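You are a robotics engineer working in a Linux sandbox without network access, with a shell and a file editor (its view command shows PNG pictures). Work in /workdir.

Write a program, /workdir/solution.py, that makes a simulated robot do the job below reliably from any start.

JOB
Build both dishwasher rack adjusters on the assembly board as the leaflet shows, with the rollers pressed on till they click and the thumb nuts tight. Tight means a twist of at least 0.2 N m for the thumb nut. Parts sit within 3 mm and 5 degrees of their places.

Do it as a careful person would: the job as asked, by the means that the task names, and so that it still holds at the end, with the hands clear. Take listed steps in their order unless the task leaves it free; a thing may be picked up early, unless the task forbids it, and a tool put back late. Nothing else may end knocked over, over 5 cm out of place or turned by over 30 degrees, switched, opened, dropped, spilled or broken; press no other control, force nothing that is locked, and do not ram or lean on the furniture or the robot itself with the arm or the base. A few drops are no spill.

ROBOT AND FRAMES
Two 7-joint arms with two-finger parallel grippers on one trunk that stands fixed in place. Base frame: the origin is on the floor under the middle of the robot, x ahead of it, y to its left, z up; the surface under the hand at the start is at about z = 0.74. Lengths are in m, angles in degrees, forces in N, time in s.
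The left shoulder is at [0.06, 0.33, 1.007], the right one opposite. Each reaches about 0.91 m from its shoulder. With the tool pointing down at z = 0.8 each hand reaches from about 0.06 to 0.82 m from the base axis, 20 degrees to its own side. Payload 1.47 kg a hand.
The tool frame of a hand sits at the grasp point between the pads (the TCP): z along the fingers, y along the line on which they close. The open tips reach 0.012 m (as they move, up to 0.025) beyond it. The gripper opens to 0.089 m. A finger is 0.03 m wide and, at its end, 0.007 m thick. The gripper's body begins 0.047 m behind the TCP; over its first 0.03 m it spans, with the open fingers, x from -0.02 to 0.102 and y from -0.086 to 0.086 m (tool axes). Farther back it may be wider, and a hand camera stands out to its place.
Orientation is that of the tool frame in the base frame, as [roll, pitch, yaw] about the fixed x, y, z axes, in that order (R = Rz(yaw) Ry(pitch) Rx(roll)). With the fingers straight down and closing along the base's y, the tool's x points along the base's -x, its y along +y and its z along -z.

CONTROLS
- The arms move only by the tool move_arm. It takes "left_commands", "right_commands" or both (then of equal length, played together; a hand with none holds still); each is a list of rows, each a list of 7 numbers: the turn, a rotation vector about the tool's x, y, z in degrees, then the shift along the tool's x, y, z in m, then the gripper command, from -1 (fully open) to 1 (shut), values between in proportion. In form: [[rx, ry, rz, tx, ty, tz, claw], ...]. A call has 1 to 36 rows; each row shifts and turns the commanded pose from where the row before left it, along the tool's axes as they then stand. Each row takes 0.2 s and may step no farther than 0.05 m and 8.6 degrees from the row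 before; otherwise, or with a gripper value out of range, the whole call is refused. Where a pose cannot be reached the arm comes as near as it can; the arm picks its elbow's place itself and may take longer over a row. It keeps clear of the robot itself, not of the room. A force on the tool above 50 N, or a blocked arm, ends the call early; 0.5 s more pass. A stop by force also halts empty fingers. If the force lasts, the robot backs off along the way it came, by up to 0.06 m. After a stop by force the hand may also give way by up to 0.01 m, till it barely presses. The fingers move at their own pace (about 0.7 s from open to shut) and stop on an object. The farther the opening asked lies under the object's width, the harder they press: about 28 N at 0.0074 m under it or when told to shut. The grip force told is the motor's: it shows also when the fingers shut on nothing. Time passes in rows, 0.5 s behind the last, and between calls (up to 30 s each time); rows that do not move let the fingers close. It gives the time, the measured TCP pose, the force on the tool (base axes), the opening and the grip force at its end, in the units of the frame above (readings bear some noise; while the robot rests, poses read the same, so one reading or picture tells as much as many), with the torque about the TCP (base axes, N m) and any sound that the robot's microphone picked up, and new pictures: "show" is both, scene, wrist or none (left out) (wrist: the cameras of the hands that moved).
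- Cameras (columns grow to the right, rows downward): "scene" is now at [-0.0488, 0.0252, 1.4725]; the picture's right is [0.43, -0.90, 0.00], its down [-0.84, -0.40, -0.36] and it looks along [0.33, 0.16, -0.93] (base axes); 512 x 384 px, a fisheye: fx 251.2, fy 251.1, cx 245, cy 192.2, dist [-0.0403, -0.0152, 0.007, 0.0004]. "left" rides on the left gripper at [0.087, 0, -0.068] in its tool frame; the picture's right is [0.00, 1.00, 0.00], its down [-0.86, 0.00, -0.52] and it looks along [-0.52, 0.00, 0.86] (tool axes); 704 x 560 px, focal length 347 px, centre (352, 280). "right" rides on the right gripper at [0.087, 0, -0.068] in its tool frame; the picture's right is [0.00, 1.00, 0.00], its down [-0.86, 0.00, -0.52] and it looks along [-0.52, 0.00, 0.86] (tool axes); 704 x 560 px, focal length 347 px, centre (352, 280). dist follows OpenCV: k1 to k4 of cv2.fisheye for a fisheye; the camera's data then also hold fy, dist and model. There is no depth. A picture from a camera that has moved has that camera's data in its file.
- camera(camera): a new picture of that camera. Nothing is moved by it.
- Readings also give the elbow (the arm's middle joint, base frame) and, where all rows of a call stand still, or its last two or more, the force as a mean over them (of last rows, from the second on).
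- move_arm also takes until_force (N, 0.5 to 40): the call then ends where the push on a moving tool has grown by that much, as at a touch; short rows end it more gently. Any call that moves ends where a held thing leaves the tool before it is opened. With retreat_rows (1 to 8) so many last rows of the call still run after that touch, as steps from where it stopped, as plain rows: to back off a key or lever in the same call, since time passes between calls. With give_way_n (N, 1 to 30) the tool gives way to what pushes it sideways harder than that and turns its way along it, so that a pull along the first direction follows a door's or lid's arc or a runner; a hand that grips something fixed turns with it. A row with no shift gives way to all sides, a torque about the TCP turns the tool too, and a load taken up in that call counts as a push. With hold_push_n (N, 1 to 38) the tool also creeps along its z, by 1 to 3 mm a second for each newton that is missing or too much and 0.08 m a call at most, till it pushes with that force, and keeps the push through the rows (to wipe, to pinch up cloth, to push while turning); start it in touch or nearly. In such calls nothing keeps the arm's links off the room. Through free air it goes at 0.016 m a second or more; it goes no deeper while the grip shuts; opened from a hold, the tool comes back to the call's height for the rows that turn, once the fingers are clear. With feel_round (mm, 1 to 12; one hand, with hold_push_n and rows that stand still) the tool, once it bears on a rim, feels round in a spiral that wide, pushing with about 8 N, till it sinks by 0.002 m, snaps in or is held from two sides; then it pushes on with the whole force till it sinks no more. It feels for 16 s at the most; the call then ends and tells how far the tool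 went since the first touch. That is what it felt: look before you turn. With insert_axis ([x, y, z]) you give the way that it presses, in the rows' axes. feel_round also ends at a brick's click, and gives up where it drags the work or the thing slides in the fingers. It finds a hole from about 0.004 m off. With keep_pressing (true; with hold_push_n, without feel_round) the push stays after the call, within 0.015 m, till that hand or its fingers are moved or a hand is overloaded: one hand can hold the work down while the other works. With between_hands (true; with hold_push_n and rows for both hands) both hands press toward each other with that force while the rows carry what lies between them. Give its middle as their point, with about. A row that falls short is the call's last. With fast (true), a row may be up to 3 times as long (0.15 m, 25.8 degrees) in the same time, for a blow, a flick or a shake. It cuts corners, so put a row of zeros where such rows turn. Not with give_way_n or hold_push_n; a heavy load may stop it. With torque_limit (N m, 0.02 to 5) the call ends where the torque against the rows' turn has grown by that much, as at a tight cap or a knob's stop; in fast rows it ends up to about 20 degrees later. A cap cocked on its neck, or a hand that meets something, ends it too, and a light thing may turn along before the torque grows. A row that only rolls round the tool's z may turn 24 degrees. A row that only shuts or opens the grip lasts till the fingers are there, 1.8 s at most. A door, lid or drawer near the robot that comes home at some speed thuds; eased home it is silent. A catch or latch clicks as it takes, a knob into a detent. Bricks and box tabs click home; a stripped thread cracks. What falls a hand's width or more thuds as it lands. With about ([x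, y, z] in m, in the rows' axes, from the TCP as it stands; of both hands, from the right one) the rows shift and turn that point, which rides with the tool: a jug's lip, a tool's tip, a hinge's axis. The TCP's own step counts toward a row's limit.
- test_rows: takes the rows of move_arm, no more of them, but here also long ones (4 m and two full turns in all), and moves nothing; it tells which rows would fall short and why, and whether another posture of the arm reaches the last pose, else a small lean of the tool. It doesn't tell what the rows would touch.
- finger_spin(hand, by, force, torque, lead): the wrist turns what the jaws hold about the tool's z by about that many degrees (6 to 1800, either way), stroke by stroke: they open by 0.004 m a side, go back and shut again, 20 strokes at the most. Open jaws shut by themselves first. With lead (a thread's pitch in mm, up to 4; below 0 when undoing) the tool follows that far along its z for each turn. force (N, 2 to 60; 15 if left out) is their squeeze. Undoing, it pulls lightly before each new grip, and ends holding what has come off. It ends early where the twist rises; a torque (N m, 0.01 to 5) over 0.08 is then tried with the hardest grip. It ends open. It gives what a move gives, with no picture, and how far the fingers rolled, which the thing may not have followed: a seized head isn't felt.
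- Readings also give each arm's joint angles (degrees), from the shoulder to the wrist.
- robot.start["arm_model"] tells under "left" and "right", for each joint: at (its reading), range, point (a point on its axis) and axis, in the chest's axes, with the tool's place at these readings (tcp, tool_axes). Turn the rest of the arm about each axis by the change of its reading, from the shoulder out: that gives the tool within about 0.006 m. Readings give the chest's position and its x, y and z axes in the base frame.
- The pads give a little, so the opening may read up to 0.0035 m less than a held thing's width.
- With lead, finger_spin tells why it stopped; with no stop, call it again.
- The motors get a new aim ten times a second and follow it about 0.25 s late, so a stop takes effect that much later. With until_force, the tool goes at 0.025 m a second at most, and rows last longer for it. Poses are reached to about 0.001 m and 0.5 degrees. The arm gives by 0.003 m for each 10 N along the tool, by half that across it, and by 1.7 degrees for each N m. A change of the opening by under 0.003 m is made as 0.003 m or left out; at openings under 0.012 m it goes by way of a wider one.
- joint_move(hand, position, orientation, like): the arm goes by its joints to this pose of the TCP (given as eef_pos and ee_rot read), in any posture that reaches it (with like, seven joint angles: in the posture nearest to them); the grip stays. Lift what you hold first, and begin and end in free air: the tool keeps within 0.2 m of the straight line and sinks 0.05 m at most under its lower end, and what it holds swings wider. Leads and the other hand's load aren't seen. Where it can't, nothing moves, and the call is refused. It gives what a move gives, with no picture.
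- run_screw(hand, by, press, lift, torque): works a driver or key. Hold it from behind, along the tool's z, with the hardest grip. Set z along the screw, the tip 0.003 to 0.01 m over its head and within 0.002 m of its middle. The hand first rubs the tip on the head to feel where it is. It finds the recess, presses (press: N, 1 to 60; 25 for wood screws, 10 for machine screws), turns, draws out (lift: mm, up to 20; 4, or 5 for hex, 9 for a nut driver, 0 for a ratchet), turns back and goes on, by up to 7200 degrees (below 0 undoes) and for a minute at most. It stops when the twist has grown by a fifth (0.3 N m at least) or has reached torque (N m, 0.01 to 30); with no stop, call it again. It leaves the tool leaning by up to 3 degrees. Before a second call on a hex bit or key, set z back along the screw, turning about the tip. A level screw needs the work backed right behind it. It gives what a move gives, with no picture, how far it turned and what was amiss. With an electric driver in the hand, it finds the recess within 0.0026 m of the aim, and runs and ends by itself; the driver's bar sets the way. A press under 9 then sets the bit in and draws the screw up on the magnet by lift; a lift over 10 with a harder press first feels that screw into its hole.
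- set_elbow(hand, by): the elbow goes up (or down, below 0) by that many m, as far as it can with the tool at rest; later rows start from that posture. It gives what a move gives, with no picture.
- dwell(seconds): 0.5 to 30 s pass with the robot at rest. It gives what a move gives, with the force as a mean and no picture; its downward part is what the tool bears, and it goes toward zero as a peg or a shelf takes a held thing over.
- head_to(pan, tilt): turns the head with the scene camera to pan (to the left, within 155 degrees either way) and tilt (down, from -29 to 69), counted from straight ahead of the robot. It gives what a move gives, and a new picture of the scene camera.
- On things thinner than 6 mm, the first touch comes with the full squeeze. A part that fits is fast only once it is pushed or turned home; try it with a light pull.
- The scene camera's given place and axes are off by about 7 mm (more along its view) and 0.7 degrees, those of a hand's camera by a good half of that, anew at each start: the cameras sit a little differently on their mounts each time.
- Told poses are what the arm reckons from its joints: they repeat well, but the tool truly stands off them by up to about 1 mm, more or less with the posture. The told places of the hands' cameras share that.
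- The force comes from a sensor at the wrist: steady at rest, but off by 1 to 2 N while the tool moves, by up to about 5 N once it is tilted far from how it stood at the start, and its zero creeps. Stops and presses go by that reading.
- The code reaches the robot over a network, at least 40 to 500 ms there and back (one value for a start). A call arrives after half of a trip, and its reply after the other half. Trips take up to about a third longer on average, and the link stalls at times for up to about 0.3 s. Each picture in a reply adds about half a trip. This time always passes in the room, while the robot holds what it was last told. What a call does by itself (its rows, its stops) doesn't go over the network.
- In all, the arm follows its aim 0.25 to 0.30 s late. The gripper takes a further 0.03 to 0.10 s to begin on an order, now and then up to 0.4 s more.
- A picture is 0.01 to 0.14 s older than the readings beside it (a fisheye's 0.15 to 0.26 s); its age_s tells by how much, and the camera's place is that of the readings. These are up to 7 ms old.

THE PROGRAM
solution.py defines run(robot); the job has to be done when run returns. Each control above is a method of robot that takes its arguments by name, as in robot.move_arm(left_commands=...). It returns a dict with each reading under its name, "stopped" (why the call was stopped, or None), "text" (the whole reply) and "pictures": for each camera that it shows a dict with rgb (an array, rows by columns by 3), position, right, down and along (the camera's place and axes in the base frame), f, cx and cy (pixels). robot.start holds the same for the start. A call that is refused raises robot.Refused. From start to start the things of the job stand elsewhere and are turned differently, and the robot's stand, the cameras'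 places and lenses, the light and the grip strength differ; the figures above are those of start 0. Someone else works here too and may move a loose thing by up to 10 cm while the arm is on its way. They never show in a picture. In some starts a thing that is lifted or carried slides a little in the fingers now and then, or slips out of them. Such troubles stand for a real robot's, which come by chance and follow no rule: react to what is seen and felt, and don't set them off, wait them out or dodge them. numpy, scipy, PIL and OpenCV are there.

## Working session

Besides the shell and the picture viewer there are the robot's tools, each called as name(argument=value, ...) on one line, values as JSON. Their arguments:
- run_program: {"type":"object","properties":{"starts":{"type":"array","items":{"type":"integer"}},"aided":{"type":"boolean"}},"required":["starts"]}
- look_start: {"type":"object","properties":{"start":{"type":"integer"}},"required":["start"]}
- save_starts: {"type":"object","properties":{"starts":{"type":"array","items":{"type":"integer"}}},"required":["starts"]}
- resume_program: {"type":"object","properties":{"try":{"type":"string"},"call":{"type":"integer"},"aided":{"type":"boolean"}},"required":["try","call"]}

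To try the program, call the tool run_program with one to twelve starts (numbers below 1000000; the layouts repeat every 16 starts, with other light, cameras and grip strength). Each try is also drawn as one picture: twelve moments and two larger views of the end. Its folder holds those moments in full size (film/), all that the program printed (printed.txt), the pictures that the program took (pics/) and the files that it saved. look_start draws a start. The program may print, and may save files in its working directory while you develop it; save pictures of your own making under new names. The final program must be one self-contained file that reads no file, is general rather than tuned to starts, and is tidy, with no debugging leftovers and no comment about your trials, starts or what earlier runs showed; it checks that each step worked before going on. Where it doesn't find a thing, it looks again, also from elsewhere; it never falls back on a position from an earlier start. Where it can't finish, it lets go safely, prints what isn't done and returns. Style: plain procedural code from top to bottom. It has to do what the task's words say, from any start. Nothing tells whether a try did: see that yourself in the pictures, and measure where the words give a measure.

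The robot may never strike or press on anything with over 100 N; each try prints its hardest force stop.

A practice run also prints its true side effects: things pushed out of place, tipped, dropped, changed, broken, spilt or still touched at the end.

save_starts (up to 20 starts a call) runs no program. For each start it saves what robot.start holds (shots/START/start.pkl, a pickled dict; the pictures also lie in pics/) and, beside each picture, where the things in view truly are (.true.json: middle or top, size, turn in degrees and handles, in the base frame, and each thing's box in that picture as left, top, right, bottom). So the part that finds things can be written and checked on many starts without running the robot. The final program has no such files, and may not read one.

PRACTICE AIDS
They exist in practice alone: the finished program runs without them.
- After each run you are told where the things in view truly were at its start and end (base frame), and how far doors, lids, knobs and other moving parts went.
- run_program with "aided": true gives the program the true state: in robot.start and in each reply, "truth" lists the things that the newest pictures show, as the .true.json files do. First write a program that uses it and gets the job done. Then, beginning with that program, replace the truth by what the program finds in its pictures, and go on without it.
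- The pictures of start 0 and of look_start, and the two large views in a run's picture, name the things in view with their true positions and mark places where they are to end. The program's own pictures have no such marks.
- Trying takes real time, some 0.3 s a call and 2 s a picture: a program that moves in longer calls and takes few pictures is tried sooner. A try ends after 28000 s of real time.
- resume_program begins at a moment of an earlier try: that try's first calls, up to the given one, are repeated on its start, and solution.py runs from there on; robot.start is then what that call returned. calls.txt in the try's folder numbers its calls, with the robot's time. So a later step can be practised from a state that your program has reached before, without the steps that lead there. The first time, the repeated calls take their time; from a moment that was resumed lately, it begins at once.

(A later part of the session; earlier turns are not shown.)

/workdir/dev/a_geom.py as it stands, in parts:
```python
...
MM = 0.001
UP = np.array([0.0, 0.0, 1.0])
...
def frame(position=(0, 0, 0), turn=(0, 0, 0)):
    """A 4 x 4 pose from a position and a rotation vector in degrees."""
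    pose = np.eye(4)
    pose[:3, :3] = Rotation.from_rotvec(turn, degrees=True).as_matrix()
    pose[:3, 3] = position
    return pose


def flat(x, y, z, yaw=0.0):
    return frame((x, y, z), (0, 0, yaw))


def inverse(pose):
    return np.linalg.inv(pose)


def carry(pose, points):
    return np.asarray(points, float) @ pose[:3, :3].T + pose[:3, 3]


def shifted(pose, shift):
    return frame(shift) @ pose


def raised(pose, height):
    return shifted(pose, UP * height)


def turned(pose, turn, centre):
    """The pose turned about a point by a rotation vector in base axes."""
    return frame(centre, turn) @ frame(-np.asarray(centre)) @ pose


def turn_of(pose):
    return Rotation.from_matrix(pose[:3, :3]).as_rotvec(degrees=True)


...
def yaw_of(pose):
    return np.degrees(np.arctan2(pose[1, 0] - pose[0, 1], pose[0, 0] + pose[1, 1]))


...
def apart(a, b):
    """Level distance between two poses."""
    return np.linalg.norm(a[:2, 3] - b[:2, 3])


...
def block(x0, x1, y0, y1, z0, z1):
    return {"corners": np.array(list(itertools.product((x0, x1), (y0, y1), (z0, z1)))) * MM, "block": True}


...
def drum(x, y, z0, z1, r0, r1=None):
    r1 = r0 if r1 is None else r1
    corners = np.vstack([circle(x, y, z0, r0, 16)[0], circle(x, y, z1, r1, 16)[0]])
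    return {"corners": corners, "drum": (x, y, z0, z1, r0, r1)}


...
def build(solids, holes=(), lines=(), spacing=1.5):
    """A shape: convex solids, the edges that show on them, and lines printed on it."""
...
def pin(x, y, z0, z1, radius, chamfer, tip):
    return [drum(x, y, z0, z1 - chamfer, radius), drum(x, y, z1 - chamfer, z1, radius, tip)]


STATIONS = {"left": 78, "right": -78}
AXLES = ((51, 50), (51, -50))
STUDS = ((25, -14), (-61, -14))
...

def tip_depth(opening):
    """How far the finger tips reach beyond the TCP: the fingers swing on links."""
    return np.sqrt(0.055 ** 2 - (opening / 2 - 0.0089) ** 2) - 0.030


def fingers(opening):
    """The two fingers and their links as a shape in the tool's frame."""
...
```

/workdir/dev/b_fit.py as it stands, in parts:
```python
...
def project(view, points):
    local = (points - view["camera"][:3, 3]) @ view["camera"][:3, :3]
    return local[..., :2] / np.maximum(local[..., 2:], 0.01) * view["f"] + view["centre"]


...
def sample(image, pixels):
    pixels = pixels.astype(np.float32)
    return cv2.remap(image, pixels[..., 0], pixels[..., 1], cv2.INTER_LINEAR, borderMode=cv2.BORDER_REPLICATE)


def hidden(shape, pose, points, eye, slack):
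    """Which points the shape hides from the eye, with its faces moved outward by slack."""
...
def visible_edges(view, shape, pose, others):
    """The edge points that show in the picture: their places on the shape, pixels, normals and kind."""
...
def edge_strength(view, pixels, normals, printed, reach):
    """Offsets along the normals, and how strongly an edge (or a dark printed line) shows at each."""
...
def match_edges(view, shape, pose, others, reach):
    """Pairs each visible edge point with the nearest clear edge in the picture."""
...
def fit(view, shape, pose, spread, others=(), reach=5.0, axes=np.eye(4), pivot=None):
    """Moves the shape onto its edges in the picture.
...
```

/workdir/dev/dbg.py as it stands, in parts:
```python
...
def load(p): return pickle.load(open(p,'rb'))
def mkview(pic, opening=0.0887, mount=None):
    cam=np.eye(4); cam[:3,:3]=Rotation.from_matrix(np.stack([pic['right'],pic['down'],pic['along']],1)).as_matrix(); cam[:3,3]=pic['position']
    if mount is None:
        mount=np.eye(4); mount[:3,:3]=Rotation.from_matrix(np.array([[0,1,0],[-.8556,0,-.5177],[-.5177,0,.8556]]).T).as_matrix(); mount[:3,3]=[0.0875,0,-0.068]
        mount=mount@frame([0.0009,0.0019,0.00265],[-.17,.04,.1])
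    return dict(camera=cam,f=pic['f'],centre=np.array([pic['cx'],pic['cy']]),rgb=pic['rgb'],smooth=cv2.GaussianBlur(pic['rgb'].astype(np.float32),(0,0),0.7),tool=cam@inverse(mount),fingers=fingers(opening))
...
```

View /workdir/pics/m.png

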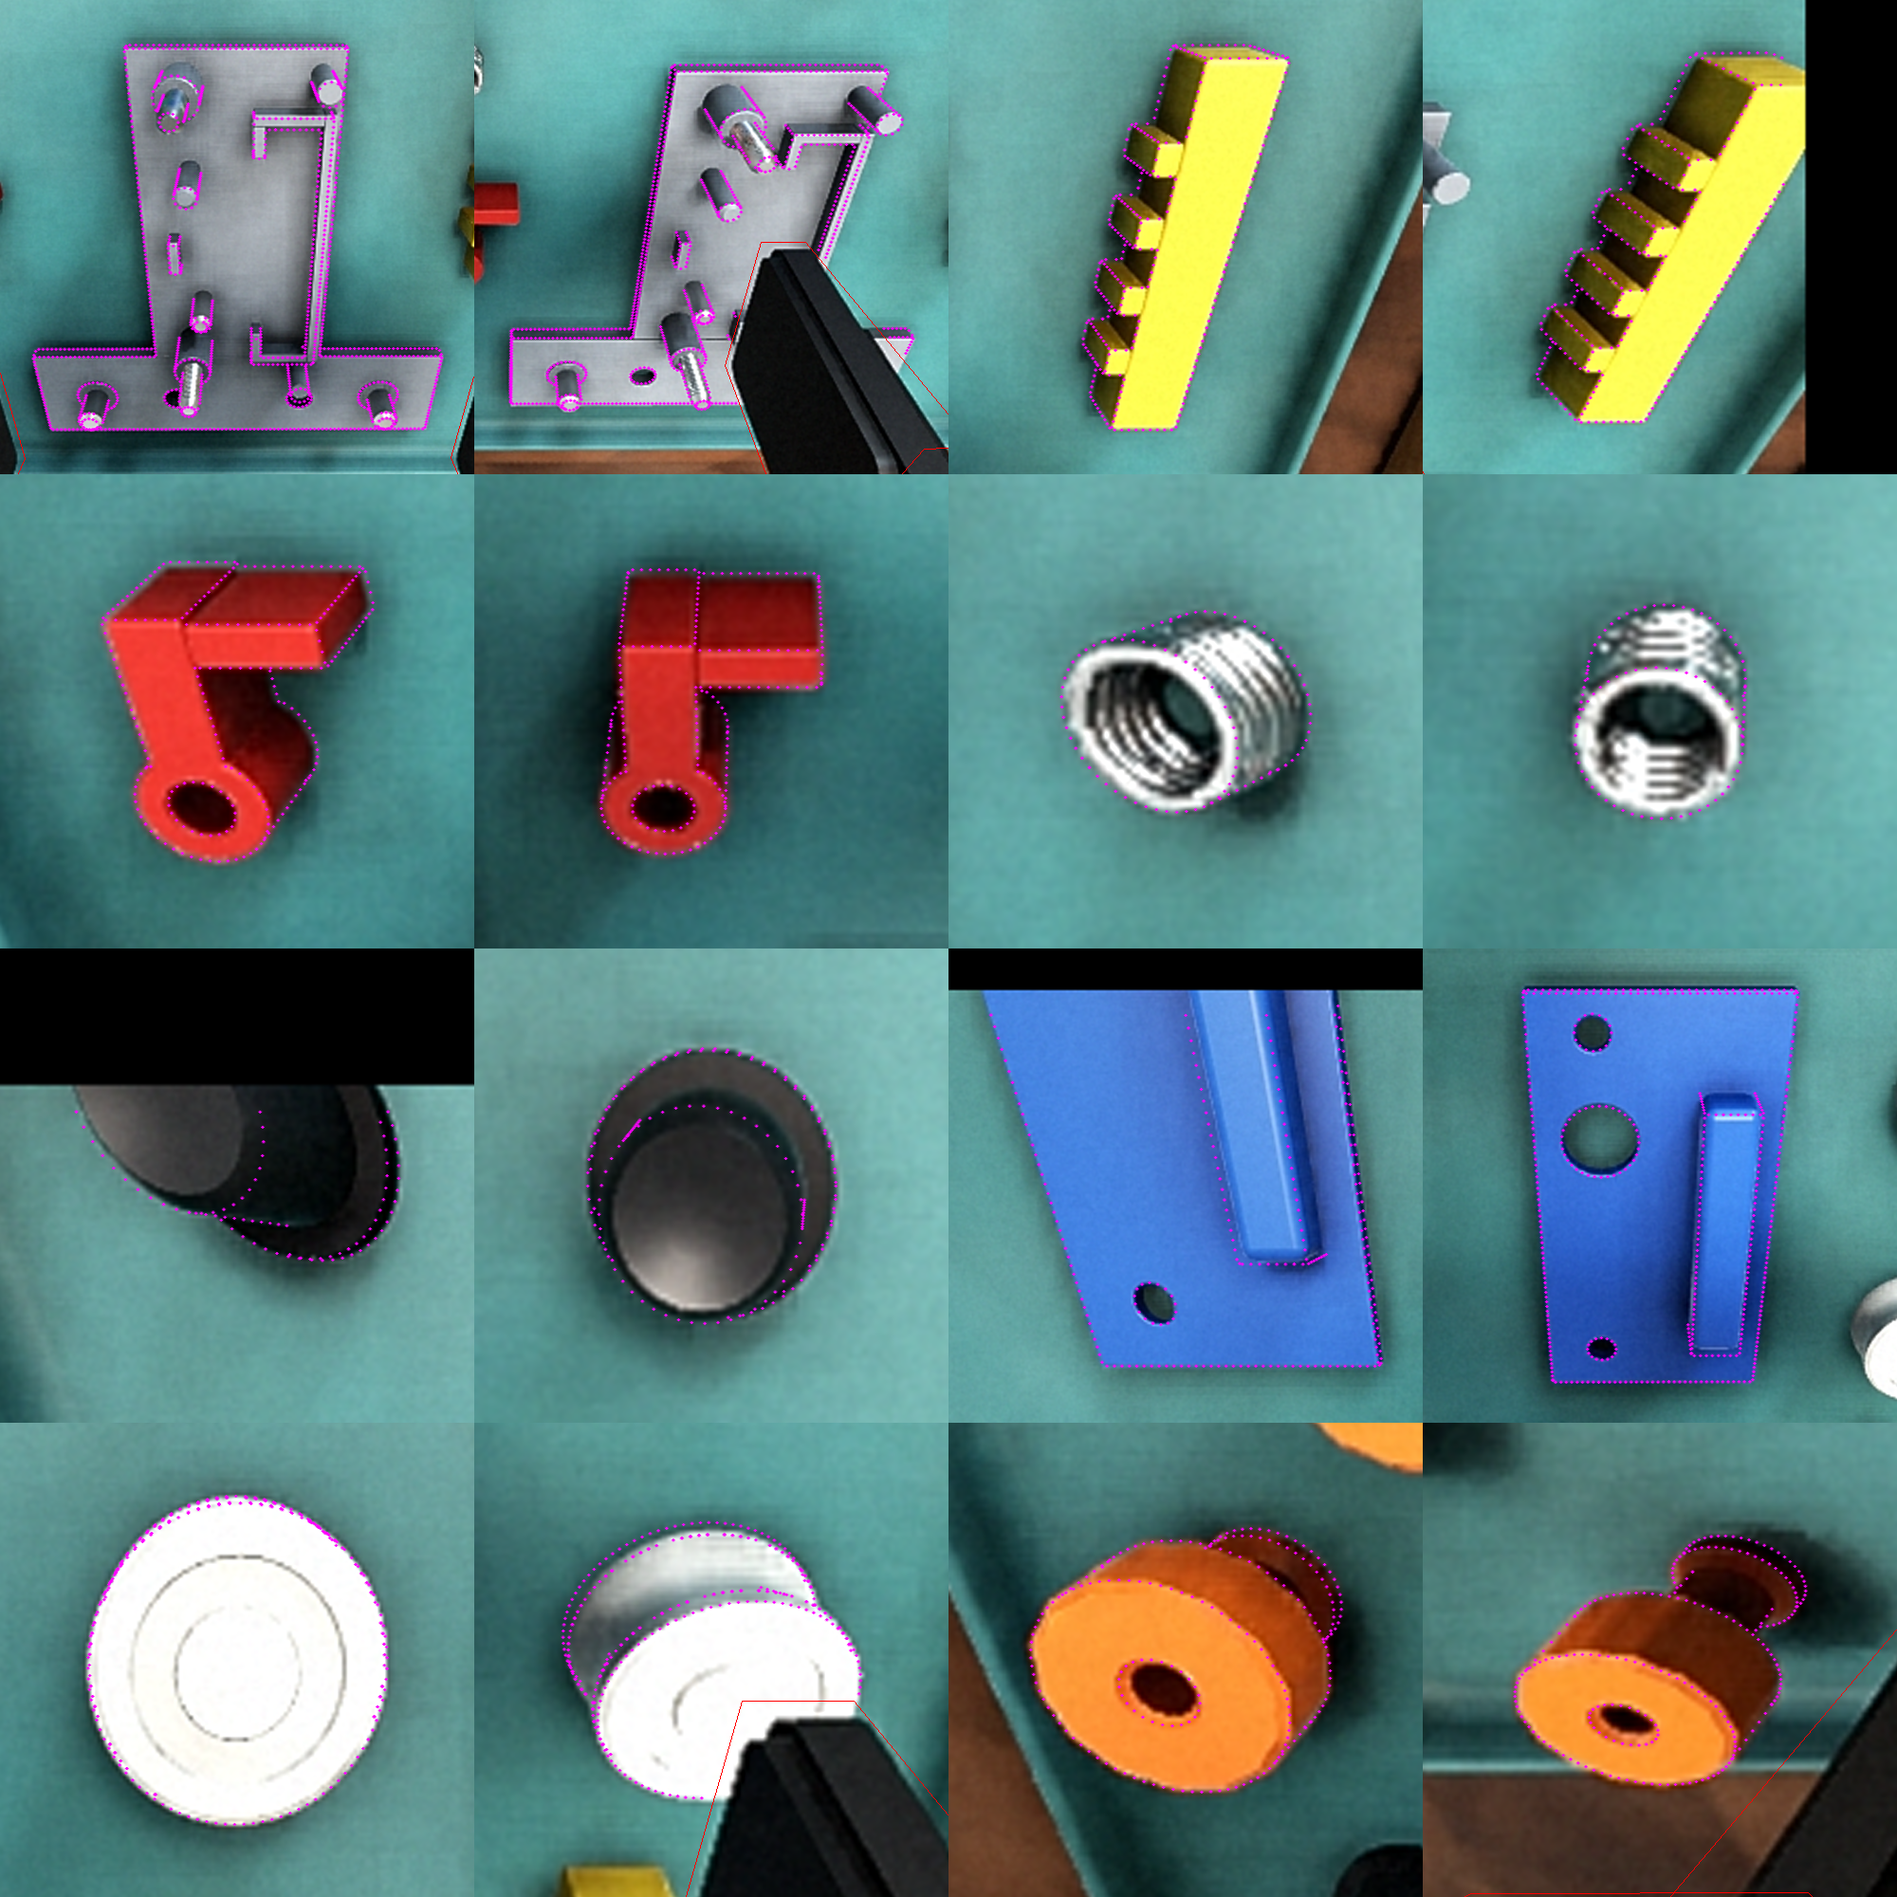

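```bash
cd /workdir/dev; cat > t2.py <<'EOF'
for f in ('a_geom','b_fit','dbg'): exec(open(f+'.py').read())
import sys
B=load('ba.pkl');V=[mkview(b) for b in B[:36]]
M={}
M['carrier']=((0.736,-0.2965),dict(t=4,wy=22,wyo=25,wh=10,x0=-50,x1=28,sy=7.5,px=8.5,py=-11,ph=18,sx=-36,spy=-13,sh=21.5,ax=51,ay=50,ah=17.5,ar=4,s1=25,s2=-61,sty=-14,bh=20,br=5.5,hx=53,hy=22,hr=4.5,c1x=-62,c1y=22,c2x=35,c2y=20,ch=20,bx=-10,by=-18.5,bz=10,sth=36),
 lambda t,wy,wyo,wh,x0,x1,sy,px,py,ph,sx,spy,sh,ax,ay,ah,ar,s1,s2,sty,bh,br,hx,hy,hr,c1x,c1y,c2x,c2y,ch,bx,by,bz,sth: build([block(33, 69, -70, 70, 0, t), block(-69, 33, -28, 28, 0, t),
         block(x0-3, x1+3, wy, wyo, t, wh), block(x0-3, x0, sy-3, wy, t, wh), block(x1, x1+3, sy-3, wy, t, wh),
         block(x0, x0+8, sy-3, sy, t, wh), block(x1-8, x1, sy-3, sy, t, wh), block(bx-5, bx+5, by-1.5, by+1.5, t, bz),
         drum(sx,spy, t, sh, 3), drum(c1x, c1y, t, ch, 3), drum(c2x, c2y, t, ch, 3)]
        + pin(px,py, t, ph, 3, 1, 2)
        + [s for at in ((ax,ay),(ax,-ay)) for s in [drum(*at, t, 5, 7)] + pin(*at, 5, ah, ar, 1.3, 2.7)]
        + [s for at in ((s1,sty),(s2,sty)) for s in [drum(*at, t, bh, br)] + pin(*at, bh, sth, 3, 3, 2)],
        holes=[(hx, hy, t, hr), (hx, -hy, t, hr)],spacing=2))
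M['roller']=((0.6152,-0.2168),dict(z0=0.7,z1=2.5,r=15,w=12,z2=13.5,z3=15.3),lambda z0,z1,r,w,z2,z3: build([drum(0,0,z0,z1,r),drum(0,0,z1,8,r,w),drum(0,0,8,z2,w,r),drum(0,0,z2,z3,r)],spacing=1))
M['slider']=((0.695,-0.221),dict(L=38,y0=-4.8,y1=9.2,yt=-9.2,h=14,ht=14,tw=3,tp=7,t0=0),lambda L,y0,y1,yt,h,ht,tw,tp,t0: build([block(-L,L,y0,y1,0,h)]+[block(t0+k*tp-tw,t0+k*tp+tw,yt,y0,0,ht) for k in (-3,-1,1,3)]))
M['pawl']=((0.7272,-0.3825),dict(r=7,h=14,L=23,w=4,n0=-22.5,n1=-17.5,ny=17.5,hr=3.5),lambda r,h,L,w,n0,n1,ny,hr: build([drum(0,0,0,h,r),block(-L,-3,-w,w,0,h),block(n0,n1,w,ny,0,h)],holes=[(0,0,h,hr)],spacing=1))
M['spring']=((0.6657,-0.3808),dict(z0=0.6,h=10.4,r=5.8,hr=4.2),lambda z0,h,r,hr: build([drum(0,0,z0,h,r)],holes=[(0,0,h,hr)],spacing=.7))
M['button']=((0.6175,-0.3806),dict(t=2,R=10,r=7.7,r1=7.3,h=15.3,r2=6.3,H=16.5),lambda t,R,r,r1,h,r2,H: build([drum(0,0,0,t,R),drum(0,0,t,h,r,r1),drum(0,0,h,H,r1,r2)],spacing=1))
M['cover']=((0.5815,-0.2845),dict(L=53,W=28,t=3,x0=-32,x1=32,y0=9,y1=21,h=15,h1=41,h2=-45,hy=-14,hr=3.9,bx=-20,by=-13,br=8.8),lambda L,W,t,x0,x1,y0,y1,h,h1,h2,hy,hr,bx,by,br: build([block(-L,L,-W,W,0,t),block(x0,x1,y0,y1,t,h)],holes=[(h1,hy,t,hr),(h2,hy,t,hr),(bx,by,t,br)]))
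M['nut']=((0.5704,-0.3865),dict(t=2,R=8,r=5.5,z=14,h=23.5,H=12.8,hr=3.2,hz=23),lambda t,R,r,z,h,H,hr,hz: build([drum(0,0,0,t,R),drum(0,0,t,z,r),drum(0,0,z,h,H)],holes=[(0,0,hz,hr)],spacing=1))
for k in sys.argv[1:]:
    c,par,mk=M[k]
    for rnd in range(2):
        sh=mk(**par);L=[]
        for i in (32,34,35,33,0,1,2,4,5,6,8,9,10,11,13,14,15,16,17,18,21,22,24,25,26,27,29,30,31):
            if k=='carrier' and i in (16,17,18,21,22,24,25,26,27,29,30,31,11,15,8,10): continue
            p,q=fit(V[i],sh,flat(*c,0.745),(1,1,0.3,0.05,0.05,1) if k in('carrier','cover') else (1,1,0.1,.001,.001,1),reach=3)
            n=len(visible_edges(V[i],sh,p,())[0])
            if q>0.5 and n>0.3*len(sh['points']): L.append((V[i],p,q))
        print(k,len(L),'q',np.mean([l[2] for l in L]).round(3),'z',np.mean([l[1][2,3] for l in L]).round(5))
        def score(par):
            sh=mk(**par);a=[]
            for v,p,_ in L:
                _,px,n,pr=visible_edges(v,sh,p,())
                o,s=edge_strength(v,px,n,pr,0);a.append(np.sqrt(s[:,0]))
            a=np.concatenate(a);return (a-3).sum()
        for name in par:
            ds=np.arange(-0.75,0.76,0.25)
            sc=[score({**par,name:par[name]+d}) for d in ds];j=int(np.argmax(sc));d=ds[j]
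            if 0<j<len(ds)-1: d+=0.25*(sc[j+1]-sc[j-1])/(2*(2*sc[j]-sc[j-1]-sc[j+1]))
            par[name]=round(float(par[name]+d),2)
        print(par,flush=True)
EOF
export OMP_NUM_THREADS=1 OPENBLAS_NUM_THREADS=1; (python3 t2.py carrier > o1.txt 2>&1 &  python3 t2.py roller slider pawl spring button cover nut > o2.txt 2>&1; wait); cat o1.txt o2.txt
```

```text
carrier 13 q 0.743 z 0.74547
{'t': 4.11, 'wy': 22.75, 'wyo': 25.75, 'wh': 9.73, 'x0': -50.52, 'x1': 27.25, 'sy': 7.43, 'px': 8.32, 'py': -10.97, 'ph': 18.22, 'sx': -36.11, 'spy': -13.04, 'sh': 21.48, 'ax': 50.98, 'ay': 49.92, 'ah': 17.35, 'ar': 3.96, 's1': 24.62, 's2': -60.25, 'sty': -14.02, 'bh': 19.25, 'br': 5.52, 'hx': 53.08, 'hy': 21.99, 'hr': 4.49, 'c1x': -62.19, 'c1y': 22.02, 'c2x': 34.25, 'c2y': 19.99, 'ch': 19.25, 'bx': -10.62, 'by': -18.59, 'bz': 10.28, 'sth': 35.66}
carrier 13 q 0.872 z 0.74547
{'t': 4.15, 'wy': 22.7, 'wyo': 25.98, 'wh': 10.09, 'x0': -50.71, 'x1': 26.5, 'sy': 7.43, 'px': 8.33, 'py': -11.06, 'ph': 18.01, 'sx': -36.12, 'spy': -13.07, 'sh': 21.48, 'ax': 51.17, 'ay': 50.05, 'ah': 17.35, 'ar': 3.85, 's1': 24.8, 's2': -60.17, 'sty': -14.04, 'bh': 19.04, 'br': 5.51, 'hx': 53.04, 'hy': 22.0, 'hr': 4.5, 'c1x': -62.14, 'c1y': 22.03, 'c2x': 33.95, 'c2y': 19.98, 'ch': 19.19, 'bx': -10.54, 'by': -18.57, 'bz': 10.31, 'sth': 35.53}
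roller 19 q 0.751 z 0.74501
{'z0': 1.45, 'z1': 1.75, 'r': 15.11, 'w': 11.25, 'z2': 14.25, 'z3': 14.83}
roller 19 q 0.9 z 0.74501
{'z0': 1.65, 'z1': 1.76, 'r': 15.17, 'w': 10.71, 'z2': 14.73, 'z3': 14.8}
slider 22 q 0.857 z 0.74499
{'L': 37.72, 'y0': -4.55, 'y1': 9.1, 'yt': -9.24, 'h': 13.82, 'ht': 14.07, 'tw': 2.96, 'tp': 6.99, 't0': -0.03}
slider 22 q 0.913 z 0.745
{'L': 37.78, 'y0': -4.55, 'y1': 9.11, 'yt': -9.28, 'h': 13.74, 'ht': 14.05, 'tw': 3.11, 'tp': 7.0, 't0': -0.07}
pawl 24 q 0.853 z 0.74499
{'r': 7.01, 'h': 13.92, 'L': 22.58, 'w': 3.97, 'n0': -22.25, 'n1': -17.64, 'ny': 17.33, 'hr': 3.48}
pawl 24 q 0.919 z 0.74499
{'r': 7.01, 'h': 13.74, 'L': 22.74, 'w': 3.88, 'n0': -22.17, 'n1': -17.54, 'ny': 17.29, 'hr': 3.45}
spring 26 q 0.899 z 0.745
{'z0': 0.59, 'h': 10.41, 'r': 5.77, 'hr': 4.43}
spring 26 q 0.904 z 0.745
{'z0': 0.55, 'h': 10.41, 'r': 5.76, 'hr': 4.45}
button 24 q 0.763 z 0.74501
{'t': 1.25, 'R': 10.21, 'r': 7.82, 'r1': 7.37, 'h': 15.37, 'r2': 6.33, 'H': 16.58}
button 24 q 0.771 z 0.745
{'t': 0.5, 'R': 10.24, 'r': 7.85, 'r1': 7.37, 'h': 15.5, 'r2': 6.34, 'H': 16.6}
cover 23 q 0.819 z 0.74515
{'L': 53.07, 'W': 27.91, 't': 3.16, 'x0': -31.25, 'x1': 31.25, 'y0': 9.75, 'y1': 20.64, 'h': 14.78, 'h1': 40.99, 'h2': -44.25, 'hy': -13.98, 'hr': 3.77, 'bx': -20.2, 'by': -12.99, 'br': 8.85}
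cover 23 q 0.873 z 0.74518
{'L': 53.05, 'W': 27.9, 't': 3.22, 'x0': -31.25, 'x1': 31.3, 'y0': 9.4, 'y1': 20.67, 'h': 14.68, 'h1': 41.0, 'h2': -44.23, 'hy': -13.98, 'hr': 3.76, 'bx': -20.2, 'by': -12.97, 'br': 8.84}
nut 19 q 0.902 z 0.745
{'t': 2.06, 'R': 8.02, 'r': 5.81, 'z': 14.16, 'h': 22.96, 'H': 12.87, 'hr': 3.23, 'hz': 23.3}
nut 20 q 0.899 z 0.745
{'t': 1.95, 'R': 8.1, 'r': 5.83, 'z': 14.02, 'h': 23.1, 'H': 12.9, 'hr': 3.23, 'hz': 23.17}
```

```bash
cd /workdir/dev; python3 - <<'EOF'
import re
s=open('a_geom.py').read()
a=s.index('STUDS = '); b=s.index('def tip_depth')
s=s[:a]+'''STUDS = ((24.85, -14), (-60.2, -14))
PAWL_PIN = (8.35, -11)
SPRING_POST = (-36.1, -13)
OUTLINE = ((71, 72), (71, -72), (31, -72), (31, -30), (-71, -30), (-71, 30), (31, 30), (31, 72))

SHAPES = {
    "board": build(
        [block(-85.5, 84.5, -160, 160, -20, 0)]
        + [s for middle in STATIONS.values() for y in (-22, 22) for s in pin(53, middle + y, 0, 10, 4, 3, 2)],
        lines=[((a[0], a[1] + middle, 0), (b[0], b[1] + middle, 0)) for middle in STATIONS.values()
               for a, b in zip(OUTLINE, OUTLINE[1:] + OUTLINE[:1])], spacing=3),
    "tray": build([block(-160, 160, -120, -116.5, 0, 8), block(-160, 160, 116.5, 120, 0, 8),
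                   block(-160, -156.5, -120, 120, 0, 8), block(156.5, 160, -120, 120, 0, 8)], spacing=5),
    "carrier": build(
        [block(33, 69, -70, 70, 0, 4), block(-69, 33, -28, 28, 0, 4), block(-53.6, 29.6, 22.6, 25.8, 4, 10),
         block(-53.6, -50.6, 4.4, 22.6, 4, 10), block(26.6, 29.6, 4.4, 22.6, 4, 10),
         block(-50.6, -42, 4.4, 7.4, 4, 10), block(18, 26.6, 4.4, 7.4, 4, 10), block(-15.5, -5.5, -20, -17, 4, 10),
         drum(*SPRING_POST, 4, 21.5, 3), drum(-62.1, 22, 4, 19, 3), drum(34, 20, 4, 19, 3)]
        + pin(*PAWL_PIN, 4, 18, 3, 1, 2)
        + [s for at in AXLES for s in [drum(*at, 4, 5, 7)] + pin(*at, 5, 17.4, 3.9, 1.3, 2.7)]
        + [s for at in STUDS for s in [drum(*at, 4, 19, 5.5)] + pin(*at, 19, 35.7, 3, 3, 2)],
        holes=[(53, 22, 4, 4.5), (53, -22, 4, 4.5)], spacing=2),
    "roller": build([drum(0, 0, 1.2, 2.2, 15.1), drum(0, 0, 2.2, 8, 15.1, 11.5), drum(0, 0, 8, 14, 11.5, 15.1),
                     drum(0, 0, 14, 15, 15.1), drum(0, 0, 0, 16, 5)], spacing=1),
    "slider": build([block(-37.9, 37.9, -6.9, 6.9, 0, 13.9)]
                    + [block(x - 3, x + 3, -11.5, -6.9, 0, 13.9) for x in (-21, -7, 7, 21)]),
    "pawl": build([drum(0, 0, 0, 13.9, 7), block(-22.7, -3, -3.9, 3.9, 0, 13.9),
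                   block(-22.2, -17.5, 3.9, 17.3, 0, 13.9)], holes=[(0, 0, 13.9, 3.5)], spacing=1),
    "spring": build([drum(0, 0, 0.5, 10.4, 5.8)], holes=[(0, 0, 10.4, 4.4)], spacing=0.7),
    "button": build([drum(0, 0, 0, 1.8, 10.1), drum(0, 0, 1.8, 15.5, 7.8, 7.4), drum(0, 0, 15.5, 16.6, 7.4, 6.3)],
                    spacing=1),
    "cover": build([block(-53, 53, -28, 28, 0, 3), block(-31.4, 31.4, 9.2, 20.8, 3, 15)],
                   holes=[(41, -14, 3, 3.8), (-44.2, -14, 3, 3.8), (-20.2, -13, 3, 8.8)]),
    "nut": build([drum(0, 0, 0, 2, 8), drum(0, 0, 2, 14, 5.8), drum(0, 0, 14, 23.2, 12.9)],
                 holes=[(0, 0, 23.2, 3.2)], spacing=1),
}


'''+s[b:]
open('a_geom.py','w').write(s)
EOF
cat > t3.py <<'EOF'
for f in ('a_geom','b_fit','dbg'): exec(open(f+'.py').read())
import json
np.set_printoptions(precision=1,suppress=True,linewidth=150)
names={'assembly board':('board',(-.04,0,.005)),'adjuster carrier':('carrier',(-.02,.005,-.014)),'toothed slider':('slider',(0,.002,.007)),'ratchet pawl':('pawl',(-.005,-.006,.007)),'button spring':('spring',(0,0,0)),'adjuster button':('button',(0,0,0)),'adjuster cover':('cover',(0,-.005,-.005)),'rail roller':('roller',(0,0,.008)),'thumb nut':('nut',(0.007,0,.012))}
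C={}
for s in range(16):
    d=load(f'../shots/{s}/start.pkl')
    for cam in ('left','right'):
        pic=d['pictures'][cam];v=mkview(pic)
        T=np.eye(4);T[:3,:3]=Rotation.from_euler('xyz',d[cam+'_ee_rot'],degrees=True).as_matrix();T[:3,3]=d[cam+'_eef_pos']
        m=inverse(T)@v['camera']
        if cam=='left': print(s,m[:3,3]*1e3,np.degrees(np.arctan2(m[0,2],m[2,2])).round(1),pic['f'],end=' | ')
        else: print(m[:3,3]*1e3,np.degrees(np.arctan2(m[0,2],m[2,2])).round(1),pic['f'])
        v['tool']=T
        hsv=cv2.cvtColor(cv2.blur(pic['rgb'],(3,3)),cv2.COLOR_RGB2HSV)
        for t in json.load(open(f'../shots/{s}/pics/000_{cam}.true.json'))['things']:
            k,o=names[t['name']];pts=[(k,np.array(t['centre'])+o)]
            if k=='carrier': pts.append(('tray%d'%(t['centre'][1]>0),np.array(t['centre'])+(-.085,0,-.018)))
            if k=='board': pts.append(('desk',np.array(t['centre'])+(-.13,0,-.015)))
            for k,P in pts:
                u=project(v,P)
                if (u>5).all() and (u<[700,555]).all() and not hidden(v['fingers'],T,P[None],v['camera'][:3,3],0.002)[0] and abs(t['yaw']+90)<5: C.setdefault(k,[]).append(hsv[int(u[1]+.5),int(u[0]+.5)])
for k,a in C.items():
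    a=np.array(a,float)
    if k=='pawl': a[:,0]=(a[:,0]+90)%180-90
    print(k,len(a),'H',np.percentile(a[:,0],[0,10,50,90,100]),'S',np.percentile(a[:,1],[0,10,50,90,100]),'V',np.percentile(a[:,2],[0,10,50,90,100]))
EOF
python3 t3.py
```

```text
0 [ 87.8   0.9 -67.5] -31.2 346.9 | [ 87.2  -0.6 -68.3] -31.2 346.9
1 [ 86.4   1.5 -67.8] -31.2 346.9 | [ 87.6   0.3 -68.1] -31.1 346.9
2 [ 85.4  -0.9 -67.7] -31.1 346.9 | [ 86.    0.3 -68.2] -31.1 346.9
3 [ 87.4  -1.3 -67.8] -31.1 346.9 | [ 85.4  -0.6 -68.4] -31.2 346.9
4 [ 87.6   0.5 -67.8] -31.2 346.9 | [ 87.1  -0.6 -68.2] -31.2 346.9
5 [ 85.1   1.7 -65.1] -31.3 346.9 | [ 87.8  -0.3 -68.3] -31.2 346.9
6 [ 85.8   1.4 -67.6] -31.1 346.9 | [ 87.6   0.4 -68.2] -31.1 346.9
7 [ 85.3   0.5 -67.8] -31.2 346.9 | [ 87.1   1.1 -68.2] -31.2 346.9
8 [ 83.1   0.4 -64.2] -31.0 346.9 | [ 86.7   0.9 -68.1] -31.0 346.9
9 [ 88.    0.2 -67.5] -31.2 346.9 | [ 86.6  -1.6 -68.4] -31.1 346.9
10 [ 86.4   1.7 -67.6] -31.1 346.9 | [ 87.5   0.4 -68.3] -31.1 346.9
11 [ 85.6  -0.4 -67.8] -31.0 346.9 | [ 86.2   1.2 -68.4] -31.1 346.9
12 [ 87.5   1.1 -67.4] -31.2 346.9 | [ 87.2  -0.6 -68.2] -31.1 346.9
13 [ 86.1  -0.8 -67.8] -31.1 346.9 | [ 85.9   0.2 -68. ] -31.2 346.9
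14 [ 84.9  -0.2 -67.6] -31.2 346.9 | [ 86.3   1.2 -68.5] -31.2 346.9
15 [ 85.5  -0.5 -67.7] -31.2 346.9 | [ 86.2   0.9 -68.2] -31.2 346.9
board 24 H [17.  18.  20.  23.7 26. ] S [ 63.   72.   92.  110.9 129. ] V [202.  226.3 249.5 254.  254. ]
desk 29 H [ 9. 10. 11. 12. 12.] S [121.  126.4 139.  153.2 161. ] V [103.  135.6 154.  167.8 185. ]
carrier 39 H [  0.   25.4 104.  114.4 124. ] S [ 3.  5. 17. 38. 70.] V [ 67.  139.4 162.  198.6 212. ]
tray1 10 H [46.  48.7 55.5 61.  61. ] S [64.  66.7 73.  86.5 91. ] V [117.  128.7 150.  168.5 182. ]
pawl 40 H [ 0.  1.  2. 15. 52.] S [ 60.   96.6 187.  229.1 247. ] V [ 54.   99.9 188.5 233.4 249. ]
spring 36 H [ 14.   15.5  38.   98.  105. ] S [ 3.   7.  18.5 54.  87. ] V [ 98.  111.5 170.  210.  250. ]
button 34 H [  7.   16.3  42.5 105.  120. ] S [  5.   18.6  49.5 162.8 184. ] V [  3.    6.6  27.   99.2 164. ]
cover 43 H [101. 109. 110. 111. 112.] S [114. 125. 191. 204. 214.] V [132.  152.6 180.  224.6 246. ]
slider 35 H [22.  26.  28.  34.8 90. ] S [ 66.  132.8 177.  187.  228. ] V [140. 162. 249. 255. 255.]
roller 29 H [  0.   0.  21.  90. 120.] S [ 0.   0.   3.  30.2 47. ] V [178.  215.2 254.  255.  255. ]
nut 18 H [11.  11.7 18.  27.5 44. ] S [ 79.   93.7 158.5 194.3 205. ] V [148.  158.1 222.  254.  255. ]
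tray0 28 H [83. 86. 90. 93. 94.] S [103.  109.7 120.5 128.9 138. ] V [ 93.  107.  132.5 160.9 176. ]
```

```bash
cd /workdir/dev; cat > c_move.py <<'EOF'


# ---------------------------------------------------------------- moving the arms

HANDS = ("left", "right")
SIDE = {"left": 1, "right": -1}
OPEN = 0.0887
REACH = 0.634
REST_JOINTS = [-55, 40, 60, 105, -50, 55, 40]
ARMS = {}
WORLD = {}


def tool_pose(position, yaw=0.0, tilt=0.0):
    """Fingers down and the camera on the far side; tilt leans the fingers away from the robot."""
    return frame(position, (0, 0, yaw)) @ frame(turn=(0, -tilt, 0)) @ frame(turn=(180, 0, 0))


def spare_reach(hand, pose):
    """How much farther the arm could stretch at this tool pose."""
    axis = pose[:3, 2]
    arm = pose[:3, 3] - 0.247 * axis - (0.06, 0.33 * SIDE[hand], 1.007)
    along = arm @ axis
    return REACH - np.hypot(along, np.linalg.norm(arm - along * axis) - 0.076)


def within_reach(hand, pose):
    """The pose, drawn toward the shoulder as far as the arm needs."""
    while spare_reach(hand, pose) < 0.005:
        inward = np.array([0.06, 0.33 * SIDE[hand], pose[2, 3]]) - pose[:3, 3]
        pose = shifted(pose, 0.004 * inward / np.linalg.norm(inward))
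    return pose


def take_readings(reply):
    for hand, arm in ARMS.items():
        arm["pose"] = frame(reply[hand + "_eef_pos"])
        arm["pose"][:3, :3] = Rotation.from_euler("xyz", reply[hand + "_ee_rot"], degrees=True).as_matrix()
        arm["force"] = np.array(reply.get(hand + "_mean force", reply[hand + "_ft_force"]))
        arm["moment"] = np.array(reply[hand + "_moment"])
        arm["opening"] = reply[hand + "_grip_width"]
        arm["grip"] = reply[hand + "_grasp_force"]
        arm["joints"] = reply[hand + "_joint angles"]
    return reply


def between(start, end, step, turn):
    """Evenly spaced poses from start to end, the end included."""
    shift, rotation = end[:3, 3] - start[:3, 3], turn_of(end @ inverse(start))
    count = max(1, int(np.ceil(max(np.linalg.norm(shift) / step, np.linalg.norm(rotation) / turn))))
    return [shifted(turned(start, rotation * k / count, start[:3, 3]), shift * k / count)
            for k in range(1, count + 1)]


def move(robot, hand, goals, opening=None, step=0.04, turn=8.0, still=0, **options):
    """Leads the tool through the poses; returns the last reply, which tells why it stopped early."""
    arm = ARMS[hand]
    if opening is not None:
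        arm["claw"] = float(np.clip(1 - 2 * opening / OPEN, -1, 1))
    path = [arm["aim"]]
    for goal in goals:
        path += between(path[-1], goal, step, turn)
    path += [path[-1]] * still
    for first in range(0, len(path) - 1, 36):
        piece = path[first:first + 37]
        steps = [inverse(a) @ b for a, b in zip(piece, piece[1:])]
        rows = [[*turn_of(s).tolist(), *s[:3, 3].tolist(), arm["claw"]] for s in steps]
        reply = take_readings(robot.move_arm(**{hand + "_commands": rows}, **options))
        error = inverse(piece[-1]) @ arm["pose"]
        astray = np.linalg.norm(error[:3, 3]) > 0.004 or np.linalg.norm(turn_of(error)) > 1.5
        arm["aim"] = arm["pose"] if reply["stopped"] or astray else piece[-1]
        if reply["stopped"]:
            break
    return reply


def rest(robot, hand, rows=1):
    return move(robot, hand, [], still=rows)


def set_opening(robot, hand, opening):
    return move(robot, hand, [], opening=opening, still=1)


def steer(robot, hand, goal, tolerance=0.3 * MM, tries=5):
    """Corrects the aim by the readings till the tool stands at the goal; tells whether it does."""
    arm = ARMS[hand]
    for attempt in range(tries + 1):
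        shift, rotation = goal[:3, 3] - arm["pose"][:3, 3], turn_of(goal @ inverse(arm["pose"]))
        if np.linalg.norm(shift * (1, 1, 0.6)) < tolerance and np.linalg.norm(rotation) < 0.4:
            return True
        if attempt < tries:
            gain = 1.0 if np.linalg.norm(shift) > 0.0015 else 0.7
            move(robot, hand, [shifted(turned(arm["aim"], rotation * gain, arm["aim"][:3, 3]), shift * gain)], still=1)
    return False


def travel(robot, hand, goal, height, opening=None):
    """Goes up to the height, across, and down to the goal."""
    here = ARMS[hand]["aim"]
    ends = [within_reach(hand, raised(pose, max(0.0, height - pose[2, 3]))) for pose in (here, goal)]
    if opening is not None:
        if ends[0][2, 3] > here[2, 3] + 0.002:
            move(robot, hand, ends[:1])
    return move(robot, hand, ends + [goal], opening=opening, still=1)


def rest_pose(hand):
    return tool_pose((0.58, 0.30 * SIDE[hand], 0.93), 0, 10)


def take_posture(robot, hand):
    """Brings the arm to its rest pose with the elbow out and every joint well inside its range."""
    arm = ARMS[hand]
    goal = rest_pose(hand)
    for _ in range(3):
        try:
            angles = Rotation.from_matrix(goal[:3, :3]).as_euler("xyz", degrees=True)
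            take_readings(robot.joint_move(hand=hand, position=goal[:3, 3].tolist(), orientation=angles.tolist(),
                                           like=REST_JOINTS))
            arm["aim"] = arm["pose"]
            if apart(arm["pose"], goal) < 0.01:
                return
        except robot.Refused as refusal:
            print("joint move refused:", refusal)
        halfway = (goal[:3, 3] - arm["aim"][:3, 3]) * (0.7, 0.7, 0) + 0.03 * UP
        move(robot, hand, [turned(shifted(arm["aim"], halfway), (0, 0, -20), arm["aim"][:3, 3] + halfway)])
    raise RuntimeError("the %s arm can't take its working posture" % hand)


def told_camera(picture):
    pose = frame(picture["position"])
    pose[:3, :3] = Rotation.from_matrix(np.stack([picture[k] for k in ("right", "down", "along")], 1)).as_matrix()
    return pose


def look(robot, hand):
    """A picture of the hand's camera with its corrected place."""
    arm = ARMS[hand]
    picture = robot.camera(camera=hand)["pictures"][hand]
    told = told_camera(picture)
    return {"rgb": picture["rgb"], "smooth": cv2.GaussianBlur(picture["rgb"].astype(np.float32), (0, 0), 0.7),
            "f": picture["f"], "centre": np.array([picture["cx"], picture["cy"]]), "hand": hand,
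            "told": told, "camera": told @ arm["correction"], "tool": told @ inverse(arm["mount"]),
            "fingers": fingers(arm["opening"])}


def viewpoint(hand, target, distance, yaw=0.0, tilt=20.0):
    """A reachable tool pose from which the camera sees the target clear of the fingers."""
    pose = tool_pose((0, 0, 0), yaw, tilt)
    camera = pose @ ARMS[hand]["mount"]
    return within_reach(hand, shifted(pose, np.asarray(target) - carry(camera, (0, -0.15 * distance, distance))))
EOF
cat > d_see.py <<'EOF'


# ---------------------------------------------------------------- finding the board and the trays

DESK_GUESS = 0.74
BOARD_THICKNESS = 0.020
TRAY_FLOOR = 0.004


def colour_mask(view, kind):
    """Which pixels have the colour of this kind of thing."""
    if "hsv" not in view:
        view["hsv"] = cv2.cvtColor(view["smooth"] / 255, cv2.COLOR_RGB2HSV)
    hue, saturation, value = np.moveaxis(view["hsv"], 2, 0)
    if kind == "board":
        return (hue > 28) & (hue < 60) & (saturation > 0.15) & (saturation < 0.68) & (value > 0.55)
    if kind == "tray":
        return (hue > 75) & (hue < 198) & (saturation > 0.15)


def finger_mask(view):
    mask = np.zeros(view["rgb"].shape[:2], np.uint8)
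    for solid in view["fingers"]["solids"]:
        pixels = project(view, carry(view["tool"], solid["corners"]))
        cv2.fillConvexPoly(mask, cv2.convexHull(pixels.astype(np.int32)), 1)
    return mask


def find_slab(views, kind, length, width, z, y_range):
    """The best place for a rectangle of this colour on a map of the desk, and how well it fits (0 to 1)."""
    cell = 0.003
    xs, ys = np.arange(0.3, 1.1, cell), np.arange(-0.9, 0.9, cell)
    grid = np.stack([*np.meshgrid(xs, ys, indexing="ij"), np.full((len(xs), len(ys)), z)], -1)
    votes = np.zeros(grid.shape[:2], np.float32)
    for view in views:
        seen = 1.0 - cv2.dilate(finger_mask(view), np.ones((25, 25), np.uint8))
        seen[[0, -1]] = seen[:, [0, -1]] = 0
        votes += sample(((colour_mask(view, kind) * 2 - 1) * seen).astype(np.float32), project(view, grid))
    votes = np.clip(votes, -1, 1)
    span = np.arange(-0.24, 0.2401, cell)
    across = np.stack(np.meshgrid(span, span, indexing="ij"), -1)
    best = (-1.0, None)
    for yaw in range(-30, 31, 2):
        outside = (np.abs(across @ flat(0, 0, 0, yaw)[:2, :2]) - (length / 2, width / 2)).max(-1)
        pattern = np.select([outside < -0.02, outside < 0, outside < 0.015], [0.3, 1.0, -1.0]).astype(np.float32)
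        score = cv2.filter2D(votes, -1, pattern / np.abs(pattern).sum(), borderType=cv2.BORDER_CONSTANT)
        score[:, (ys < y_range[0]) | (ys > y_range[1])] = -1
        row, column = np.unravel_index(score.argmax(), score.shape)
        if score[row, column] > best[0]:
            best = (score[row, column], flat(xs[row], ys[column], z, yaw))
    return best[1], best[0]


def find_board(robot):
    """Looks from more and more places till the board stands out."""
    views = []
    for y in (0.17, 0.0, 0.4):
        for hand in HANDS:
            travel(robot, hand, viewpoint(hand, (0.68, y * SIDE[hand], DESK_GUESS), 0.34, 0, 22), 0.9)
            views.append(look(robot, hand))
            if y < 0.15:
                travel(robot, hand, rest_pose(hand), 0.9)
        board, score = find_slab(views, "board", 0.17, 0.32, DESK_GUESS + BOARD_THICKNESS, (-0.5, 0.5))
        trace("board", board[:3, 3], yaw_of(board), score)
        if score > 0.55:
            return board, views
    raise RuntimeError("the assembly board is not to be seen")


def calibrate(robot, hand, board):
    """Finds how the hand's camera truly sits, and the board as this arm reckons it, from the printed outlines."""
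    arm, shape = ARMS[hand], SHAPES["board"]
    target = carry(board, (-0.01, 0.07 * SIDE[hand], 0))
    for distance in (0.19, 0.23):
        matches = []
        for yaw, tilt in ((75, 5), (0, 40), (0, 0), (-75, 5), (-20, 25)):
            travel(robot, hand, viewpoint(hand, target, distance, yaw * SIDE[hand], tilt), 0.8)
            rest(robot, hand)
            view = look(robot, hand)
            pose, _ = fit(view, shape, board, (5, 5, 3, 0.4, 0.4, 2), reach=16)
            pose, support = fit(view, shape, pose, (3, 3, 3, 0.5, 0.5, 1), reach=5)
            trace("calibration view", hand, support, pose[:3, 3], turn_of(pose), arm["joints"])
            if support > 0.55:
                matches.append((view, *match_edges(view, shape, pose, (), 1.5)))
        if len(matches) < 4:
            continue

        def unpack(values):
            return frame(values[:3] * MM, values[3:6]), board @ flat(*values[6:9] * MM, values[9])

        def misfit(values):
            correction, pose = unpack(values)
            errors = [values[:6] / ([5] * 3 + [0.5] * 3), values[10:]]
            for (view, points, found, normals, weight), slop in zip(matches, values[10:].reshape(-1, 6)):
                camera = view["told"] @ frame(slop[:3] * 0.15 * MM, slop[3:] * 0.03) @ correction
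                error = ((project(dict(view, camera=camera), carry(pose, points)) - found) * normals).sum(1)
                errors.append(np.arcsinh(error * weight * 2) / 2)
            return np.concatenate(errors)

        result = least_squares(misfit, np.zeros(10 + 6 * len(matches)), x_scale="jac")
        trace("calibration", hand, result.x[:10], np.abs(result.x[10:]).max(), np.median(np.abs(result.fun)))
        if np.median(np.abs(result.fun)) < 0.4:
            arm["correction"], arm["board"] = unpack(result.x)
            return
    raise RuntimeError("the %s camera can't make out the board's outlines" % hand)
EOF
cat > trace.py <<'EOF'


import pickle as _pk
np.set_printoptions(precision=4, suppress=True, linewidth=200)
_look = look
_take = take_readings
_N = [0, 0.0]
def take_readings(reply):
    _N[1] = reply['time_s']
    return _take(reply)
def trace(*a):
    print('[%.0f|%d]' % (_N[1], _N[0]), *[round(float(x), 4) if isinstance(x, (float, np.floating)) else x for x in a], flush=True)
def look(robot, hand):
    v = _look(robot, hand)
    _N[0] += 1
    d = {k: v[k] for k in ('f', 'centre', 'hand', 'told', 'camera', 'tool')}
    d['opening'] = ARMS[hand]['opening']; d['time'] = _N[1]
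    d['jpg'] = cv2.imencode('.jpg', v['rgb'][:, :, ::-1], [cv2.IMWRITE_JPEG_QUALITY, 97, cv2.IMWRITE_JPEG_SAMPLING_FACTOR, cv2.IMWRITE_JPEG_SAMPLING_FACTOR_444])[1]
    d['ARMS'] = ARMS; d['WORLD'] = WORLD
    _pk.dump(d, open('v%03d.pkl' % _N[0], 'wb'))
    return v
EOF
cat >> dbg.py <<'EOF'
def lv(run,i):
    import glob
    d=load(glob.glob(f'/workdir/runs/{run}*')[0]+f'/v{i:03d}.pkl')
    d['rgb']=cv2.imdecode(d['jpg'],1)[:,:,::-1].copy(); d['smooth']=cv2.GaussianBlur(d['rgb'].astype(np.float32),(0,0),0.7); d['fingers']=fingers(d['opening'])
    return d
EOF
cat > z_test.py <<'EOF'


def run(robot):
    for hand in HANDS:
        ARMS[hand] = {"claw": -1.0, "correction": np.eye(4)}
    take_readings(robot.start)
    for hand, arm in ARMS.items():
        arm["aim"] = arm["pose"]
        arm["mount"] = inverse(arm["pose"]) @ told_camera(robot.start["pictures"][hand])
    for hand in HANDS:
        take_posture(robot, hand)
        trace(hand, ARMS[hand]['joints'], ARMS[hand]['pose'][:3, 3])
        v = look(robot, hand)
        trace('mount check', (inverse(ARMS[hand]['pose']) @ v['tool'])[:3, 3] * 1000, turn_of(inverse(ARMS[hand]['pose']) @ v['tool']))
    board, views = find_board(robot)
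    travel(robot, 'right', rest_pose('right'), 0.9)
    for hand in HANDS:
        calibrate(robot, hand, board)
        b = ARMS[hand]['board']
        trace(hand, b[:3, 3], yaw_of(b))
        for dx in (0.055, -0.085):
            travel(robot, hand, viewpoint(hand, b[:3, 3] + (dx, 0.31 * SIDE[hand], -0.016), 0.22, 0, 25), 0.85)
            look(robot, hand)
            trace(hand, ARMS[hand]['joints'], ARMS[hand]['pose'][:3, 3])
        travel(robot, hand, rest_pose(hand), 0.9)
EOF
cat a_geom.py b_fit.py c_move.py d_see.py trace.py z_test.py > ../solution.py
```

```text
(no output)
```

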